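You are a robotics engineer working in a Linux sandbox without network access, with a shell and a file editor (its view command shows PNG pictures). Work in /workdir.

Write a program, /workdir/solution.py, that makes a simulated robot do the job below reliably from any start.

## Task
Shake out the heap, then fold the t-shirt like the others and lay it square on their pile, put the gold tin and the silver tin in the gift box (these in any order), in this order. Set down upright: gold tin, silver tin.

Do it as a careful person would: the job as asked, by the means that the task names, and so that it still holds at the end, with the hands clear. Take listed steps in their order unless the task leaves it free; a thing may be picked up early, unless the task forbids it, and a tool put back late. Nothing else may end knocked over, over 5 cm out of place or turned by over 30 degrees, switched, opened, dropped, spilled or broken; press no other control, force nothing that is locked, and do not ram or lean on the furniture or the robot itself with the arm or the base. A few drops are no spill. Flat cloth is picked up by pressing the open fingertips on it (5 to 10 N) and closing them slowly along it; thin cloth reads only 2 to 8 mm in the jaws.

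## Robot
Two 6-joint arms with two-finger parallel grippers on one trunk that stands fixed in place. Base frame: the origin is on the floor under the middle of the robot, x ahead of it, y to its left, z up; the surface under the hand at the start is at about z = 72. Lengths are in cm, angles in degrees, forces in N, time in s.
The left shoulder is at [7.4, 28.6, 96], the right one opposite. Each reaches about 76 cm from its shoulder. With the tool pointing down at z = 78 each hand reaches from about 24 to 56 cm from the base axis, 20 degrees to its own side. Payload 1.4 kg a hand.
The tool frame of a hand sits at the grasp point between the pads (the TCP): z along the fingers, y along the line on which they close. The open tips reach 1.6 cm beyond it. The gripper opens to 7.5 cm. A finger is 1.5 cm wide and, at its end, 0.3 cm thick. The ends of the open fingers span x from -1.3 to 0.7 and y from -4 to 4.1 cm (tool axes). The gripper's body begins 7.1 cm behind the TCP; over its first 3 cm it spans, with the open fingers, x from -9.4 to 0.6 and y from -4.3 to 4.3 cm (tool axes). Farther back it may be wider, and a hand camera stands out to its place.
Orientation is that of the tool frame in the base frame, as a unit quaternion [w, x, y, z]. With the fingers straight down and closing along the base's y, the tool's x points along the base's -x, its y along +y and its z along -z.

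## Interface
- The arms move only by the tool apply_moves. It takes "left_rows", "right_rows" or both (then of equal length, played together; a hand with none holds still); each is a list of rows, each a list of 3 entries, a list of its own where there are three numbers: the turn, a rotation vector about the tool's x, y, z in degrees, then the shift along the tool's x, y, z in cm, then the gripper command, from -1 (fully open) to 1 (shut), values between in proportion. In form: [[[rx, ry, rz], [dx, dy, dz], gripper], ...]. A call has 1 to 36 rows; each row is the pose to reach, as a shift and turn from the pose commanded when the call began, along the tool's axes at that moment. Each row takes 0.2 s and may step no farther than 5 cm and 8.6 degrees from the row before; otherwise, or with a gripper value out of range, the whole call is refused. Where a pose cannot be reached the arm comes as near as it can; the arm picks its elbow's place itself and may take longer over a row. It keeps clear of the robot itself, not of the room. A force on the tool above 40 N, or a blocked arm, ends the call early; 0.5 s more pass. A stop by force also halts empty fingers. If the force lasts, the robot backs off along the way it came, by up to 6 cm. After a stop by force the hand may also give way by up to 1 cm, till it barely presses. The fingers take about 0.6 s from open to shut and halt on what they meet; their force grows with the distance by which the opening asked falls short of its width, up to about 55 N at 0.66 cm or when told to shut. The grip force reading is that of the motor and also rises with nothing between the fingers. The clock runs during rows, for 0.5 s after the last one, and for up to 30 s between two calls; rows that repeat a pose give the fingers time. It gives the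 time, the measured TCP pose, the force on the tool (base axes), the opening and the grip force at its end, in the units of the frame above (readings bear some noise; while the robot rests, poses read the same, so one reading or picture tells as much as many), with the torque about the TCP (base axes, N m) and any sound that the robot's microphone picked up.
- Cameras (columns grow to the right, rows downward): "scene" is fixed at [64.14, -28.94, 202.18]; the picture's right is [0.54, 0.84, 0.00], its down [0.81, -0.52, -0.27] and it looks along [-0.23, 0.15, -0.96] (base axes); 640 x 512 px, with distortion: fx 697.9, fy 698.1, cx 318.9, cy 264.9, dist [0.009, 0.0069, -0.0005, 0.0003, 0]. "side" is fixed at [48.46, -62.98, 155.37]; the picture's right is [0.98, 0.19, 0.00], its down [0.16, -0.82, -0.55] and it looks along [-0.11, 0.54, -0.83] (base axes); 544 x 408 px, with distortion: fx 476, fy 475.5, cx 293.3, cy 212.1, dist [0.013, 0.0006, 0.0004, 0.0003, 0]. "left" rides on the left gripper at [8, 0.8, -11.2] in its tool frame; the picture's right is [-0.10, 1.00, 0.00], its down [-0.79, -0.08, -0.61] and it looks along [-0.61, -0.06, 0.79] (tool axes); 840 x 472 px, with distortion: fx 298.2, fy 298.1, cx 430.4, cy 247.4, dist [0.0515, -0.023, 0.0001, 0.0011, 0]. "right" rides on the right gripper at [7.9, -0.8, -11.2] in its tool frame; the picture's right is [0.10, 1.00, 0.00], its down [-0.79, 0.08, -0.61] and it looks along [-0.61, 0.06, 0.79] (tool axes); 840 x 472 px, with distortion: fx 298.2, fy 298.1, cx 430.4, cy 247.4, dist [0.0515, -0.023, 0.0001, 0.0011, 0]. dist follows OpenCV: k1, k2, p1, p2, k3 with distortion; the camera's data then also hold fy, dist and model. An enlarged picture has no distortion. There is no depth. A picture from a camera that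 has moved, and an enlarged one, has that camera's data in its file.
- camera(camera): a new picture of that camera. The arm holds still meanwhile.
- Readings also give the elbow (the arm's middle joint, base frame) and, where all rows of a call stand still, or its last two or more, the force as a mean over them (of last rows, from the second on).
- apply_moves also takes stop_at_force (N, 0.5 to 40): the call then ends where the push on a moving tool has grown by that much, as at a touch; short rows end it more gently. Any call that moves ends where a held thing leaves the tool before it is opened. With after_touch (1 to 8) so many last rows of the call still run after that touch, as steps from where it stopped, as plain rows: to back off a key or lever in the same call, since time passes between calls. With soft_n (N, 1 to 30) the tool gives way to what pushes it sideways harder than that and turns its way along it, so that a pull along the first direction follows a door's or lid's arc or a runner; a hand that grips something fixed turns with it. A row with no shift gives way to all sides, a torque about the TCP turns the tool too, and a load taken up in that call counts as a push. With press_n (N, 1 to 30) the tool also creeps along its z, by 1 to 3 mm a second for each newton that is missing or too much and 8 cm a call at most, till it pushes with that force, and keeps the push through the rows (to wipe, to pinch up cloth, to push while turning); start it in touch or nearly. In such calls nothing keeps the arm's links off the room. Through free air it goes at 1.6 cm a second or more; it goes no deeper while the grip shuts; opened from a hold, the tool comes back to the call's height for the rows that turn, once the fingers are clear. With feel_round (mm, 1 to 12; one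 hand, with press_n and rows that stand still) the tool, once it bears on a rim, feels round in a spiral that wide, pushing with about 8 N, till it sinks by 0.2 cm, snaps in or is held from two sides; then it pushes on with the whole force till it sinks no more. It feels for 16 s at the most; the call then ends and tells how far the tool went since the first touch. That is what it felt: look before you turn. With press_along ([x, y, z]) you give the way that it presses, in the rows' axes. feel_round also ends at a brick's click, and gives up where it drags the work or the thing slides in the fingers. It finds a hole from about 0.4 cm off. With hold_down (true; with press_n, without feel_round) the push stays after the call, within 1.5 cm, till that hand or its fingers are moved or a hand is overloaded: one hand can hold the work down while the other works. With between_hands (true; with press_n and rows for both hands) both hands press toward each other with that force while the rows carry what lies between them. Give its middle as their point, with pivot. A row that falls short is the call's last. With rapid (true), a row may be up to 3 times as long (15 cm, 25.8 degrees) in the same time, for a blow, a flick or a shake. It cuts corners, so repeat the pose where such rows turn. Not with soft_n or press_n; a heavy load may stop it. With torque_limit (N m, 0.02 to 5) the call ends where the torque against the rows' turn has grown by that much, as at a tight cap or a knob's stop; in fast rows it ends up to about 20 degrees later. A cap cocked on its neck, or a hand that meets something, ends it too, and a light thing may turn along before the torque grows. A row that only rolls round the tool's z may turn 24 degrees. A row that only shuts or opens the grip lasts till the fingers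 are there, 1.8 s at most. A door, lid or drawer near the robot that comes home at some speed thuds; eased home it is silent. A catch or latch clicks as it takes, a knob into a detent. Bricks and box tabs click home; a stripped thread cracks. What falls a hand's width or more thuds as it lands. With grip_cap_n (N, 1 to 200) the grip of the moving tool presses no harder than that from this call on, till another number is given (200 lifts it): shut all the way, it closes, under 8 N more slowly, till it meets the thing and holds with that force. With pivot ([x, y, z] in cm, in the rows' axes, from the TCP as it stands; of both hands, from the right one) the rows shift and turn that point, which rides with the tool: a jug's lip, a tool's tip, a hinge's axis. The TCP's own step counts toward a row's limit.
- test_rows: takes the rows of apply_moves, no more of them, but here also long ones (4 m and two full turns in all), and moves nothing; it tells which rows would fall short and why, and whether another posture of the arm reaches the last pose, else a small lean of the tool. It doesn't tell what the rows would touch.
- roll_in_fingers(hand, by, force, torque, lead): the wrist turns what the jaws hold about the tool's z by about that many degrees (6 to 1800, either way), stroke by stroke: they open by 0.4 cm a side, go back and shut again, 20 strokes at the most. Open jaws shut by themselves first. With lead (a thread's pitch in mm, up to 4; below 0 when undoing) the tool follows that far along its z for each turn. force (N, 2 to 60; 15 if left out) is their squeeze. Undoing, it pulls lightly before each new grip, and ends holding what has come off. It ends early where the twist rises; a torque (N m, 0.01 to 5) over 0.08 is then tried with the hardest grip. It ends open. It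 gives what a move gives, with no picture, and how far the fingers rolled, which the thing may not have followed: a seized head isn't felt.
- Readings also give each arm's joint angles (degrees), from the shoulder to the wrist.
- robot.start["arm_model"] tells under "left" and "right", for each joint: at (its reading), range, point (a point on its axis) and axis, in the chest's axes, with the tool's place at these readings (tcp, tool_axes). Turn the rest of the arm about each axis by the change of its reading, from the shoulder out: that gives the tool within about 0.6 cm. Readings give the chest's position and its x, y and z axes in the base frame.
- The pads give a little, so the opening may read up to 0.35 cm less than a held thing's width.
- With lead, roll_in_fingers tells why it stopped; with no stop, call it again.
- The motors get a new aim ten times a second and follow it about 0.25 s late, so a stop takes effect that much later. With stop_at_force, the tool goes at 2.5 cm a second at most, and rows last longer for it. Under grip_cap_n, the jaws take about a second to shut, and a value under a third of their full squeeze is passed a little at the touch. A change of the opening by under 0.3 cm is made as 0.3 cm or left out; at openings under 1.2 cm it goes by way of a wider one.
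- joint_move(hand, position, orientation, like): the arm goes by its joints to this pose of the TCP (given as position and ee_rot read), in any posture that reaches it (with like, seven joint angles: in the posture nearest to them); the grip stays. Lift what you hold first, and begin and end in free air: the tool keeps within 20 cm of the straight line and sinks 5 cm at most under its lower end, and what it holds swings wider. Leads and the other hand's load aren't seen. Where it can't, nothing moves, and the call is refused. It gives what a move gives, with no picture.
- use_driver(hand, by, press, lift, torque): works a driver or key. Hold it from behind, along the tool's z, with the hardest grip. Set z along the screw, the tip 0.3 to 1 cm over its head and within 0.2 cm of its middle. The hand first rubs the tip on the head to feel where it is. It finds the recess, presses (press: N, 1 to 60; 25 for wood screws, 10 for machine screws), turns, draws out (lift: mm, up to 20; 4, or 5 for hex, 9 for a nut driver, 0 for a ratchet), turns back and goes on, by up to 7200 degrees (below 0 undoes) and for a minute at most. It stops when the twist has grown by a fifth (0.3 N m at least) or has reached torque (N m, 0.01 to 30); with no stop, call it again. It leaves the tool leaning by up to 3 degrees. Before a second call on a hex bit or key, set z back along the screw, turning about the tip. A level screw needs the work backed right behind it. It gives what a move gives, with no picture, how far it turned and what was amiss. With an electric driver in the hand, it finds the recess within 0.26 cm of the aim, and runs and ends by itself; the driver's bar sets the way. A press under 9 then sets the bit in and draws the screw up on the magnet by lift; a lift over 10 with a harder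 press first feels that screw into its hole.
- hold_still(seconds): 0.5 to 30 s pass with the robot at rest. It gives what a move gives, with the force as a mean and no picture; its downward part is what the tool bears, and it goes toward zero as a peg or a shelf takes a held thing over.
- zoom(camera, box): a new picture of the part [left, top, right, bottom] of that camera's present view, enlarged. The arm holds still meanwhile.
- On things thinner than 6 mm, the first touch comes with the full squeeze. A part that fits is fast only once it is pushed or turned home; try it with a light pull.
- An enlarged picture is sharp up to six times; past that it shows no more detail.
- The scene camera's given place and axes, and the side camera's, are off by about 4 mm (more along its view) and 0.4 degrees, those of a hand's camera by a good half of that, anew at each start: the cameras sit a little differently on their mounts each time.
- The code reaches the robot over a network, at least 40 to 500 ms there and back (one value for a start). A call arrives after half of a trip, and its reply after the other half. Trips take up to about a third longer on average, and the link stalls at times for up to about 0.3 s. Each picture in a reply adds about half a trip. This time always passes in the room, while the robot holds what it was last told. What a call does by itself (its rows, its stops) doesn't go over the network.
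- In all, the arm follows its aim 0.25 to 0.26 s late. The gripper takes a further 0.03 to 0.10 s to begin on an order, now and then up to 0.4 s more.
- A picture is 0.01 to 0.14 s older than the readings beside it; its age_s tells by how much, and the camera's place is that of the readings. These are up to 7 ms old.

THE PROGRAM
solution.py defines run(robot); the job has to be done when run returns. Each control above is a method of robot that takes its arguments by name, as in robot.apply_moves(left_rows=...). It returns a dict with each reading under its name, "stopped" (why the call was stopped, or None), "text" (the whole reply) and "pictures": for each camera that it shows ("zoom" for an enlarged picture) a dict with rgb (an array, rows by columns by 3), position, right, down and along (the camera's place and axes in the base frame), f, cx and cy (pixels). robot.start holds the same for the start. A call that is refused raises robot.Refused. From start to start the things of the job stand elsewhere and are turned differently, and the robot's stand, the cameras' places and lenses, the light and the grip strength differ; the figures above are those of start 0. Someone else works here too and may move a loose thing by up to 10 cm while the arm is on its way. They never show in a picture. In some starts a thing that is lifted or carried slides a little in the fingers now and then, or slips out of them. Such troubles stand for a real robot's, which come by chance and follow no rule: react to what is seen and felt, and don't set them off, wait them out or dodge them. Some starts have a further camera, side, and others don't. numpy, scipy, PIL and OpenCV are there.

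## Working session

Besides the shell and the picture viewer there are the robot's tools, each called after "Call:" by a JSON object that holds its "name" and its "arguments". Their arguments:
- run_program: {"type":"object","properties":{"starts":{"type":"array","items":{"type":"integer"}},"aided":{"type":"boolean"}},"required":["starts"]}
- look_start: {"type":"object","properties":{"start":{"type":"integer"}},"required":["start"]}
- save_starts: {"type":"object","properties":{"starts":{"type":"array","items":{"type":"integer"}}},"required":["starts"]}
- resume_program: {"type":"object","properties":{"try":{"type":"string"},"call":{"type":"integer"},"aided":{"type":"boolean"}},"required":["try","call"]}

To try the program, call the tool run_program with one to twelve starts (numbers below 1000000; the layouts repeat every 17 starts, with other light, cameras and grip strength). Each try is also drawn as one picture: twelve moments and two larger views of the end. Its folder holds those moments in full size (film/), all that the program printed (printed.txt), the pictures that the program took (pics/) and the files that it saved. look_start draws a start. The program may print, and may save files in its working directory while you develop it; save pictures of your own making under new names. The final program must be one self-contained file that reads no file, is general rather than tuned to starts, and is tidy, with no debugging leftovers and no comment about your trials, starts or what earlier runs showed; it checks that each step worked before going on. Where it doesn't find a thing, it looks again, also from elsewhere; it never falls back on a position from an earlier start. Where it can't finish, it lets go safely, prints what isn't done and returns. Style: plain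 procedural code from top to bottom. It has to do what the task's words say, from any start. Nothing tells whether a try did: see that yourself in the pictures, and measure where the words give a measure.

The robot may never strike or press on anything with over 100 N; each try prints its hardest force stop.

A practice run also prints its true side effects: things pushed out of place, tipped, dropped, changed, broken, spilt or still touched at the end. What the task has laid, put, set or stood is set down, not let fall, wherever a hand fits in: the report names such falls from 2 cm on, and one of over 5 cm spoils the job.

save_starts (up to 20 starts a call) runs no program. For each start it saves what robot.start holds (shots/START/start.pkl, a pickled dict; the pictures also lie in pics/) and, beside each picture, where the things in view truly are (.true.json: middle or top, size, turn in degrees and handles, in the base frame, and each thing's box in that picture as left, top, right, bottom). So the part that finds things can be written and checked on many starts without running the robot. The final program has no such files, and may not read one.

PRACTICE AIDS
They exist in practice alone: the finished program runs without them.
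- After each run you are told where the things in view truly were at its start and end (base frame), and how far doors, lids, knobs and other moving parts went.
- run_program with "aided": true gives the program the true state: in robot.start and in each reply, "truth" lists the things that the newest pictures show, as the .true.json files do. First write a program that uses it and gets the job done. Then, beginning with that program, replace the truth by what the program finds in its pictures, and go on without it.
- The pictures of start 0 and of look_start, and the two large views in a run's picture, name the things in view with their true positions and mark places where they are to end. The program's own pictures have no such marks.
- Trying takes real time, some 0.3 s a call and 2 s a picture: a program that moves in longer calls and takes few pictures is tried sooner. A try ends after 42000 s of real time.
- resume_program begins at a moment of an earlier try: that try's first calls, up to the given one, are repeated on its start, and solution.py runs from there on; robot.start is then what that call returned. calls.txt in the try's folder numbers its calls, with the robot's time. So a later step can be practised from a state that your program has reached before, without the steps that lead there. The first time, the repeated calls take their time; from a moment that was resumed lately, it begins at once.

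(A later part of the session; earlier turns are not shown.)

Call:
{"name": "run_program", "arguments": {"starts": [136,138,140,141,143,145,147,148,149,151], "aided": true}}

```text
start 136: the program ran to its end; ended at 846 s after 396 calls; force stops 0; side effects: none; picture: runs/067_start136/film.png
truly, at the start (base frame, cm): teal promo t-shirt middle [53.8, -41.2, 75.5], its own corners (two of the hem, then the upper outer ends) [[59.9, -38.7, 72.1], [54.8, -43.4, 72.1], [43.0, -40.1, 72.1], [51.4, -37.2, 72.1]], the middle of its top edge [52.3, -39.0, 79.7], 17% lying open; gold tin middle [42.5, 0.9, 75.3], turned -113.0 degrees; gift box top [53.4, -7.9, 72.8], turned -113.0 degrees; silver tin middle [39.6, -5.9, 75.3], turned -113.0 degrees; barcode reader power key middle [38.0, 26.2, 76.3], slid to -0.0 (shut 0.0, open 0.2); barcode reader clear key middle [36.6, 23.8, 76.3], slid to -0.0 (shut 0.0, open 0.2); barcode reader middle [39.0, 24.0, 74.2], turned -30.0 degrees; strawberry wafer pack middle [57.0, 38.5, 73.1], turned -86.0 degrees; gift tray middle [47.9, -5.5, 72.5], turned -113.0 degrees; gift box middle [53.4, -7.9, 74.9], turned -113.0 degrees
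truly, at the end (base frame, cm): teal promo t-shirt middle [48.2, -82.8, 80.2], its own corners (two of the hem, then the upper outer ends) [[55.4, -83.1, 79.0], [58.6, -86.4, 78.9], [48.7, -81.6, 79.9], [45.7, -85.0, 78.9]], the middle of its top edge [60.1, -85.4, 79.2], 26% lying open; gold tin middle [56.9, -4.8, 75.7], turned -111.0 degrees; gift box top [54.0, -5.6, 72.8], turned -98.0 degrees; silver tin middle [51.6, -6.8, 75.7], turned -104.0 degrees; barcode reader power key middle [38.0, 26.2, 76.3], slid to -0.0 (shut 0.0, open 0.2); barcode reader clear key middle [36.6, 23.8, 76.3], slid to -0.0 (shut 0.0, open 0.2); barcode reader middle [39.0, 24.0, 74.2], turned -30.0 degrees; strawberry wafer pack middle [57.0, 38.5, 73.1], turned -86.0 degrees
truly, parts that move: barcode reader power key slides from 0 (shut) to 2 (open) mm: -0 at the start, -0 to -0 on the way, -0 at the end; barcode reader clear key slides from 0 (shut) to 2 (open) mm: -0 at the start, -0 to -0 on the way, -0 at the end

start 138: the program ran to its end; ended at 714 s after 324 calls; force stops 1, the hardest at 42 N; side effects: none; picture: runs/067_start138/film.png
truly, at the start (base frame, cm): teal promo t-shirt middle [46.3, -32.1, 75.6], its own corners (two of the hem, then the upper outer ends) [[45.9, -39.5, 72.2], [44.2, -30.9, 74.0], [56.4, -30.5, 72.1], [38.6, -37.5, 72.1]], the middle of its top edge [51.1, -22.8, 72.3], 17% lying open; gold tin middle [34.3, 10.2, 75.3], turned -102.0 degrees; gift box top [46.7, 3.7, 72.8], turned -102.0 degrees; silver tin middle [32.7, 3.0, 75.3], turned -102.0 degrees; gift tray middle [40.9, 5.0, 72.5], turned -102.0 degrees; gift box middle [46.7, 3.7, 74.9], turned -102.0 degrees; barcode reader clear key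 middle [31.6, 33.8, 76.3], slid to -0.0 (shut 0.0, open 0.2); barcode reader power key middle [33.0, 36.2, 76.3], slid to -0.0 (shut 0.0, open 0.2); barcode reader middle [34.0, 34.0, 74.2], turned -30.0 degrees
truly, at the end (base frame, cm): teal promo t-shirt middle [45.3, -57.1, 79.9], its own corners (two of the hem, then the upper outer ends) [[57.7, -57.3, 79.0], [53.8, -60.8, 79.1], [50.4, -56.0, 80.3], [43.0, -59.4, 78.9]], the middle of its top edge [55.6, -64.2, 79.1], 28% lying open; gold tin middle [49.0, 1.9, 75.7], turned -67.0 degrees; gift box top [46.7, 3.4, 72.8], turned -100.0 degrees; silver tin middle [44.6, 5.2, 75.7], turned -92.0 degrees; barcode reader power key middle [33.0, 36.2, 76.3], slid to -0.0 (shut 0.0, open 0.2); barcode reader clear key middle [31.6, 33.8, 76.3], slid to -0.0 (shut 0.0, open 0.2); barcode reader middle [34.0, 34.0, 74.2], turned -30.0 degrees; folded teal t-shirt middle [46.5, -58.2, 77.8], turned -119.0 degrees; folded teal t-shirt middle [47.1, -57.5, 75.7], turned -118.0 degrees; folded teal t-shirt middle [46.3, -57.9, 73.6], turned -120.0 degrees; t-shirt board middle [46.4, -58.3, 72.3], turned -119.0 degrees; strawberry wafer pack middle [52.0, 48.5, 73.1], turned -86.0 degrees
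truly, parts that move: barcode reader clear key slides from 0 (shut) to 2 (open) mm: -0 at the start, -0 to -0 on the way, -0 at the end; barcode reader power key slides from 0 (shut) to 2 (open) mm: -0 at the start, -0 to -0 on the way, -0 at the end

start 140: the program ran to its end; ended at 983 s after 531 calls; force stops 0; side effects: promo tee is still touched; picture: runs/067_start140/film.png
truly, at the start (base frame, cm): teal promo t-shirt middle [48.8, -46.1, 75.5], its own corners (two of the hem, then the upper outer ends) [[54.9, -43.7, 72.1], [49.8, -48.4, 72.1], [38.0, -45.1, 72.1], [46.4, -42.2, 72.1]], the middle of its top edge [47.3, -44.0, 79.7], 17% lying open; gold tin middle [34.5, -4.6, 75.3], turned -98.0 degrees; gift box top [47.4, -10.1, 72.8], turned -98.0 degrees; silver tin middle [33.5, -11.9, 75.3], turned -98.0 degrees; barcode reader clear key middle [31.6, 18.8, 76.3], slid to -0.0 (shut 0.0, open 0.2); barcode reader power key middle [33.0, 21.2, 76.3], slid to -0.0 (shut 0.0, open 0.2); barcode reader middle [34.0, 19.0, 74.2], turned -30.0 degrees; gift tray middle [41.4, -9.3, 72.5], turned -98.0 degrees; gift box middle [47.4, -10.1, 74.9], turned -98.0 degrees; strawberry wafer pack middle [52.0, 33.5, 73.1], turned -86.0 degrees
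truly, at the end (base frame, cm): teal promo t-shirt middle [45.1, -12.9, 73.4], its own corners (two of the hem, then the upper outer ends) [[26.5, -14.6, 72.2], [43.5, -28.9, 72.1], [58.1, -21.7, 72.3], [33.3, 4.8, 73.3]], the middle of its top edge [56.9, -3.7, 72.6], 48% lying open; gold tin middle [61.3, 17.0, 75.3], turned -93.0 degrees; gift box top [74.5, 12.4, 72.8], turned -94.0 degrees; silver tin middle [60.8, 9.6, 75.3], turned -95.0 degrees; barcode reader middle [34.0, 19.0, 74.2], turned -30.0 degrees; barcode reader clear key middle [31.6, 18.8, 76.3], slid to -0.0 (shut 0.0, open 0.2); barcode reader power key middle [33.0, 21.2, 76.3], slid to -0.0 (shut 0.0, open 0.2); strawberry wafer pack middle [52.0, 33.5, 73.1], turned -86.0 degrees; gift tray middle [68.6, 12.8, 72.5], turned -94.0 degrees; gift box middle [74.5, 12.4, 74.9], turned -94.0 degrees
truly, parts that move: barcode reader clear key slides from 0 (shut) to 2 (open) mm: -0 at the start, -0 to -0 on the way, -0 at the end; barcode reader power key slides from 0 (shut) to 2 (open) mm: -0 at the start, -0 to -0 on the way, -0 at the end
TIME

start 141: the program ran to its end; ended at 381 s after 245 calls; force stops 15, the hardest at 44 N; side effects: promo tee on the floor; promo board was pushed out of place; picture: runs/067_start141/film.png
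truly, at the start (base frame, cm): teal promo t-shirt middle [50.2, -28.9, 75.5], its own corners (two of the hem, then the upper outer ends) [[44.1, -31.4, 72.1], [49.2, -26.6, 72.1], [61.0, -29.9, 72.1], [52.5, -32.8, 72.1]], the middle of its top edge [51.7, -31.1, 79.6], 17% lying open; gold tin middle [39.6, 11.5, 75.3], turned -79.0 degrees; gift box top [53.5, 10.4, 72.8], turned -79.0 degrees; silver tin middle [41.0, 4.3, 75.3], turned -79.0 degrees; barcode reader clear key middle [36.6, 38.8, 76.3], slid to -0.0 (shut 0.0, open 0.2); barcode reader power key middle [38.0, 41.2, 76.3], slid to -0.0 (shut 0.0, open 0.2); barcode reader middle [39.0, 39.0, 74.2], turned -30.0 degrees; strawberry wafer pack middle [57.0, 53.5, 73.1], turned -86.0 degrees; gift tray middle [47.6, 9.3, 72.5], turned -79.0 degrees; gift box middle [53.5, 10.4, 74.9], turned -79.0 degrees
truly, at the end (base frame, cm): teal promo t-shirt middle [15.6, -68.3, 2.0], its own corners (two of the hem, then the upper outer ends) [[9.6, -60.9, 2.2], [29.6, -60.4, 0.4], [5.1, -60.7, 0.3], [11.8, -75.9, 0.6]], the middle of its top edge [19.8, -78.0, 0.2], 25% lying open; gold tin middle [55.6, 10.7, 75.7], turned -47.0 degrees; gift box top [52.7, 11.7, 72.8], turned -76.0 degrees; silver tin middle [49.8, 12.4, 75.7], turned -62.0 degrees; barcode reader clear key middle [36.6, 38.8, 76.3], slid to -0.0 (shut 0.0, open 0.2); barcode reader power key middle [38.0, 41.2, 76.3], slid to -0.0 (shut 0.0, open 0.2); barcode reader middle [39.0, 39.0, 74.2], turned -30.0 degrees; folded teal t-shirt middle [43.6, -50.3, 77.8], turned -75.0 degrees; folded teal t-shirt middle [42.2, -53.9, 75.7], turned -71.0 degrees; folded teal t-shirt middle [41.8, -54.5, 73.6], turned -74.0 degrees; t-shirt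 board middle [41.8, -50.7, 72.3], turned -86.0 degrees; strawberry wafer pack middle [57.0, 53.5, 73.1], turned -86.0 degrees
truly, parts that move: barcode reader clear key slides from 0 (shut) to 2 (open) mm: -0 at the start, -0 to -0 on the way, -0 at the end; barcode reader power key slides from 0 (shut) to 2 (open) mm: -0 at the start, -0 to -0 on the way, -0 at the end; left full carton flap turns from 0 (shut) to 190 (open) degrees: 243 at the start, 243 to 243 on the way, 243 at the end
Not done: folding the shirt onto the pile; the fingers did not catch the cloth.

start 143: the program ran to its end; ended at 964 s after 477 calls; force stops 0; side effects: promo tee is still touched; picture: runs/067_start143/film.png
truly, at the start (base frame, cm): teal promo t-shirt middle [51.3, -42.1, 75.6], its own corners (two of the hem, then the upper outer ends) [[50.9, -49.5, 72.3], [49.2, -40.9, 74.0], [61.4, -40.6, 72.1], [43.6, -47.5, 72.1]], the middle of its top edge [56.1, -32.8, 72.3], 17% lying open; gold tin middle [41.4, -0.6, 75.3], turned -110.0 degrees; gift box top [52.9, -8.7, 72.8], turned -110.0 degrees; silver tin middle [38.9, -7.6, 75.3], turned -110.0 degrees; barcode reader clear key middle [36.6, 23.8, 76.3], slid to -0.0 (shut 0.0, open 0.2); barcode reader power key middle [38.0, 26.2, 76.3], slid to -0.0 (shut 0.0, open 0.2); barcode reader middle [39.0, 24.0, 74.2], turned -30.0 degrees; gift tray middle [47.2, -6.6, 72.5], turned -110.0 degrees; gift box middle [52.9, -8.7, 74.9], turned -110.0 degrees
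truly, at the end (base frame, cm): teal promo t-shirt middle [47.2, -11.6, 116.1], its own corners (two of the hem, then the upper outer ends) [[48.1, -29.1, 117.3], [43.0, -27.8, 111.3], [43.3, 0.3, 111.6], [52.9, -5.3, 97.9]], the middle of its top edge [47.6, 6.5, 121.3], 22% lying open; gold tin middle [66.7, 23.3, 75.3], turned -89.0 degrees; gift box top [80.3, 19.8, 72.8], turned -89.0 degrees; silver tin middle [66.9, 15.9, 75.3], turned -89.0 degrees
truly, parts that move: barcode reader clear key slides from 0 (shut) to 2 (open) mm: -0 at the start, -0 to -0 on the way, -0 at the end; barcode reader power key slides from 0 (shut) to 2 (open) mm: -0 at the start, -0 to -0 on the way, -0 at the end
TIME

start 145: the program ran to its end; ended at 802 s after 458 calls; force stops 0; side effects: none; picture: runs/067_start145/film.png
truly, at the start (base frame, cm): teal promo t-shirt middle [40.2, -33.9, 75.5], its own corners (two of the hem, then the upper outer ends) [[34.1, -36.4, 72.1], [39.2, -31.6, 72.1], [51.0, -34.9, 72.1], [42.5, -37.8, 72.1]], the middle of its top edge [41.7, -36.1, 79.6], 17% lying open; gold tin middle [27.5, 11.6, 75.3], turned -81.0 degrees; gift box top [41.5, 10.0, 72.8], turned -81.0 degrees; silver tin middle [28.7, 4.3, 75.3], turned -81.0 degrees; barcode reader power key middle [28.0, 36.2, 76.3], slid to -0.0 (shut 0.0, open 0.2); barcode reader clear key middle [26.6, 33.8, 76.3], slid to -0.0 (shut 0.0, open 0.2); barcode reader middle [29.0, 34.0, 74.2], turned -30.0 degrees; strawberry wafer pack middle [47.0, 48.5, 73.1], turned -86.0 degrees; gift box middle [41.5, 10.0, 74.9], turned -81.0 degrees; gift tray middle [35.5, 9.1, 72.5], turned -81.0 degrees
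truly, at the end (base frame, cm): teal promo t-shirt middle [39.3, -66.8, 80.1], its own corners (two of the hem, then the upper outer ends) [[43.1, -73.2, 79.0], [46.5, -72.8, 79.0], [43.4, -65.3, 80.1], [35.8, -70.1, 79.3]], the middle of its top edge [50.8, -74.2, 79.0], 27% lying open; gold tin middle [44.2, 8.2, 75.7], turned -59.0 degrees; gift box top [41.3, 9.9, 72.8], turned -80.0 degrees; silver tin middle [39.3, 11.3, 75.7], turned -61.0 degrees; barcode reader power key middle [28.0, 36.2, 76.3], slid to -0.0 (shut 0.0, open 0.2); barcode reader clear key middle [26.6, 33.8, 76.3], slid to -0.0 (shut 0.0, open 0.2); barcode reader middle [29.0, 34.0, 74.2], turned -30.0 degrees; folded teal t-shirt middle [41.4, -68.4, 77.8], turned -121.0 degrees; folded teal t-shirt middle [41.9, -67.8, 75.7], turned -120.0 degrees; folded teal t-shirt middle [41.2, -68.1, 73.6], turned -122.0 degrees; strawberry wafer pack middle [47.0, 48.5, 73.1], turned -86.0 degrees; t-shirt board middle [41.1, -68.2, 72.3], turned -122.0 degrees; gift box middle [41.3, 9.9, 74.9], turned -80.0 degrees; gift tray middle [35.2, 8.9, 72.5], turned -81.0 degrees
truly, parts that move: barcode reader power key slides from 0 (shut) to 2 (open) mm: -0 at the start, -0 to -0 on the way, -0 at the end; barcode reader clear key slides from 0 (shut) to 2 (open) mm: -0 at the start, -0 to -0 on the way, -0 at the end; cardboard liner flap turns from 0 (shut) to 93 (open) degrees: 93 at the start, 93 to 93 on the way, 93 at the end

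start 147: the program ran to its end; ended at 679 s after 352 calls; force stops 0; side effects: none; picture: runs/067_start147/film.png
truly, at the start (base frame, cm): teal promo t-shirt middle [56.3, -47.1, 75.6], its own corners (two of the hem, then the upper outer ends) [[55.9, -54.5, 72.3], [54.2, -45.9, 74.0], [66.4, -45.6, 72.1], [48.6, -52.5, 72.1]], the middle of its top edge [61.1, -37.8, 72.3], 17% lying open; gold tin middle [42.8, -5.8, 75.3], turned -90.0 degrees; gift box top [56.3, -9.4, 72.8], turned -90.0 degrees; silver tin middle [42.8, -13.2, 75.3], turned -90.0 degrees; barcode reader power key middle [43.0, 21.2, 76.3], slid to -0.0 (shut 0.0, open 0.2); barcode reader clear key middle [41.6, 18.8, 76.3], slid to -0.0 (shut 0.0, open 0.2); barcode reader middle [44.0, 19.0, 74.2], turned -30.0 degrees; gift tray middle [50.3, -9.5, 72.5], turned -90.0 degrees; gift box middle [56.3, -9.4, 74.9], turned -90.0 degrees; strawberry wafer pack middle [62.0, 33.5, 73.1], turned -86.0 degrees
truly, at the end (base frame, cm): teal promo t-shirt middle [55.0, -74.3, 80.2], its own corners (two of the hem, then the upper outer ends) [[63.8, -70.0, 79.0], [64.4, -76.9, 79.0], [56.4, -72.0, 79.7], [58.0, -77.3, 78.9]], the middle of its top edge [67.5, -72.9, 79.0], 28% lying open; gold tin middle [59.5, -7.8, 75.7], turned -101.0 degrees; gift box top [56.5, -9.3, 72.8], turned -90.0 degrees; silver tin middle [54.3, -10.4, 75.7], turned -94.0 degrees; barcode reader power key middle [43.0, 21.2, 76.3], slid to -0.0 (shut 0.0, open 0.2); barcode reader clear key middle [41.6, 18.8, 76.3], slid to -0.0 (shut 0.0, open 0.2); barcode reader middle [44.0, 19.0, 74.2], turned -30.0 degrees
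truly, parts that move: barcode reader power key slides from 0 (shut) to 2 (open) mm: -0 at the start, -0 to -0 on the way, -0 at the end; barcode reader clear key slides from 0 (shut) to 2 (open) mm: -0 at the start, -0 to -0 on the way, -0 at the end

start 148: the program ran to its end; ended at 1041 s after 606 calls; force stops 0; side effects: none; picture: runs/067_start148/film.png
truly, at the start (base frame, cm): teal promo t-shirt middle [43.8, -41.1, 75.5], its own corners (two of the hem, then the upper outer ends) [[49.9, -38.7, 72.1], [44.8, -43.4, 72.1], [33.0, -40.1, 72.1], [41.4, -37.2, 72.1]], the middle of its top edge [42.3, -39.0, 79.7], 17% lying open; gold tin middle [30.7, 0.1, 75.3], turned -111.0 degrees; gift box top [42.0, -8.2, 72.8], turned -111.0 degrees; silver tin middle [28.0, -6.8, 75.3], turned -111.0 degrees; barcode reader clear key middle [26.6, 23.8, 76.3], slid to -0.0 (shut 0.0, open 0.2); gift box middle [42.0, -8.2, 74.9], turned -111.0 degrees; gift tray middle [36.4, -6.1, 72.5], turned -111.0 degrees; barcode reader power key middle [28.0, 26.2, 76.3], slid to -0.0 (shut 0.0, open 0.2); barcode reader middle [29.0, 24.0, 74.2], turned -30.0 degrees
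truly, at the end (base frame, cm): teal promo t-shirt middle [37.6, -77.1, 80.2], its own corners (two of the hem, then the upper outer ends) [[44.6, -79.0, 79.0], [44.6, -79.4, 78.9], [40.5, -75.6, 81.5], [40.9, -79.0, 79.1]], the middle of its top edge [51.2, -80.4, 79.0], 29% lying open; gold tin middle [45.0, -5.0, 75.7], turned -116.0 degrees; gift box top [42.5, -6.6, 72.8], turned -98.0 degrees; silver tin middle [40.2, -8.4, 75.7], turned -109.0 degrees; barcode reader power key middle [28.0, 26.2, 76.3], slid to -0.0 (shut 0.0, open 0.2); barcode reader clear key middle [26.6, 23.8, 76.3], slid to -0.0 (shut 0.0, open 0.2); barcode reader middle [29.0, 24.0, 74.2], turned -30.0 degrees; strawberry wafer pack middle [47.0, 38.5, 73.1], turned -86.0 degrees; folded teal t-shirt middle [40.3, -78.5, 77.8], turned -108.0 degrees; folded teal t-shirt middle [40.8, -78.6, 75.7], turned -107.0 degrees; folded teal t-shirt middle [40.1, -78.7, 73.6], turned -110.0 degrees; t-shirt board middle [40.1, -78.3, 72.3], turned -109.0 degrees
truly, parts that move: barcode reader clear key slides from 0 (shut) to 2 (open) mm: -0 at the start, -0 to -0 on the way, -0 at the end; barcode reader power key slides from 0 (shut) to 2 (open) mm: -0 at the start, -0 to -0 on the way, -0 at the end

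start 149: the program ran to its end; ended at 588 s after 330 calls; force stops 0; side effects: none; picture: runs/067_start149/film.png
truly, at the start (base frame, cm): teal promo t-shirt middle [51.3, -47.1, 75.6], its own corners (two of the hem, then the upper outer ends) [[50.9, -54.5, 72.3], [49.2, -45.9, 74.0], [61.4, -45.6, 72.1], [43.6, -52.5, 72.1]], the middle of its top edge [56.1, -37.8, 72.3], 17% lying open; gold tin middle [39.1, -4.2, 75.3], turned -101.0 degrees; gift box top [51.6, -10.3, 72.8], turned -101.0 degrees; silver tin middle [37.7, -11.4, 75.3], turned -101.0 degrees; barcode reader clear key middle [36.6, 18.8, 76.3], slid to -0.0 (shut 0.0, open 0.2); barcode reader power key middle [38.0, 21.2, 76.3], slid to -0.0 (shut 0.0, open 0.2); barcode reader middle [39.0, 19.0, 74.2], turned -30.0 degrees; gift tray middle [45.7, -9.2, 72.5], turned -101.0 degrees; gift box middle [51.6, -10.3, 74.9], turned -101.0 degrees
truly, at the end (base frame, cm): teal promo t-shirt middle [46.3, -75.5, 80.3], its own corners (two of the hem, then the upper outer ends) [[54.2, -78.4, 79.0], [52.7, -89.4, 78.1], [48.6, -77.2, 79.6], [43.1, -77.7, 79.0]], the middle of its top edge [57.5, -79.5, 80.5], 27% lying open; gold tin middle [53.2, -7.3, 75.7], turned -108.0 degrees; gift box top [51.0, -8.9, 72.8], turned -95.0 degrees; silver tin middle [47.9, -10.3, 75.7], turned -101.0 degrees; barcode reader power key middle [38.0, 21.4, 76.3], slid to -0.0 (shut 0.0, open 0.2); barcode reader clear key middle [36.6, 19.0, 76.3], slid to -0.0 (shut 0.0, open 0.2); barcode reader middle [39.1, 19.3, 74.2], turned -28.0 degrees; folded teal t-shirt middle [49.0, -76.2, 77.8], turned -112.0 degrees; strawberry wafer pack middle [57.0, 33.5, 73.1], turned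 -86.0 degrees; folded teal t-shirt middle [49.5, -75.9, 75.7], turned -111.0 degrees; folded teal t-shirt middle [48.8, -76.1, 73.6], turned -114.0 degrees; t-shirt board middle [48.9, -76.2, 72.3], turned -113.0 degrees
truly, parts that move: barcode reader clear key slides from 0 (shut) to 2 (open) mm: -0 at the start, -0 to -0 on the way, -0 at the end; barcode reader power key slides from 0 (shut) to 2 (open) mm: -0 at the start, -0 to -0 on the way, -0 at the end

start 151: the program ran to its end; ended at 501 s after 273 calls; force stops 0; side effects: none; picture: runs/067_start151/film.png
truly, at the start (base frame, cm): teal promo t-shirt middle [52.7, -37.9, 75.6], its own corners (two of the hem, then the upper outer ends) [[53.1, -30.6, 72.3], [54.8, -39.1, 74.0], [42.6, -39.5, 72.1], [60.4, -32.5, 72.1]], the middle of its top edge [47.9, -47.2, 72.3], 16% lying open; gold tin middle [36.6, 6.2, 75.3], turned -90.0 degrees; gift box top [50.1, 2.5, 72.8], turned -90.0 degrees; silver tin middle [36.6, -1.2, 75.3], turned -90.0 degrees; barcode reader power key middle [38.0, 31.2, 76.3], slid to -0.0 (shut 0.0, open 0.2); barcode reader clear key middle [36.6, 28.8, 76.3], slid to -0.0 (shut 0.0, open 0.2); barcode reader middle [39.0, 29.0, 74.2], turned -30.0 degrees; strawberry wafer pack middle [57.0, 43.5, 73.1], turned -86.0 degrees; gift tray middle [44.1, 2.5, 72.5], turned -90.0 degrees; gift box middle [50.1, 2.5, 74.9], turned -90.0 degrees
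truly, at the end (base frame, cm): teal promo t-shirt middle [48.5, -73.7, 79.9], its own corners (two of the hem, then the upper outer ends) [[57.5, -74.8, 79.0], [58.0, -77.9, 79.9], [48.1, -72.3, 79.5], [48.9, -78.1, 78.9]], the middle of its top edge [60.6, -76.7, 79.1], 28% lying open; gold tin middle [53.4, 3.7, 75.7], turned -59.0 degrees; gift box top [50.5, 4.4, 72.8], turned -85.0 degrees; silver tin middle [48.2, 5.9, 75.7], turned -72.0 degrees; barcode reader power key middle [38.0, 31.2, 76.3], slid to -0.0 (shut 0.0, open 0.2); barcode reader clear key middle [36.6, 28.8, 76.3], slid to -0.0 (shut 0.0, open 0.2); barcode reader middle [39.0, 29.0, 74.2], turned -30.0 degrees; folded teal t-shirt middle [49.7, -74.3, 77.8], turned -100.0 degrees; folded teal t-shirt middle [50.2, -74.6, 75.7], turned -99.0 degrees; folded teal t-shirt middle [49.5, -75.2, 73.6], turned -102.0 degrees; t-shirt board middle [49.7, -74.3, 72.3], turned -100.0 degrees
truly, parts that move: barcode reader power key slides from 0 (shut) to 2 (open) mm: -0 at the start, -0 to -0 on the way, -0 at the end; barcode reader clear key slides from 0 (shut) to 2 (open) mm: -0 at the start, -0 to -0 on the way, -0 at the end
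```

```bash
cd /workdir; ls runs | grep 067; wc -l src/*.py
```

```text
067_start136
067_start138
067_start140
067_start141
067_start143
067_start145
067_start147
067_start148
067_start149
067_start151
   284 src/a_motion.py
   322 src/b_vision.py
   335 src/c_things.py
   557 src/d_cloth.py
   238 src/e_pile.py
    56 src/f_main.py
    10 src/t1.py
    34 src/t2.py
    19 src/t3.py
    14 src/t4.py
    63 src/t5.py
    16 src/t6.py
    14 src/t7.py
    22 src/t8.py
    99 src/x_debug.py
  2083 total
```

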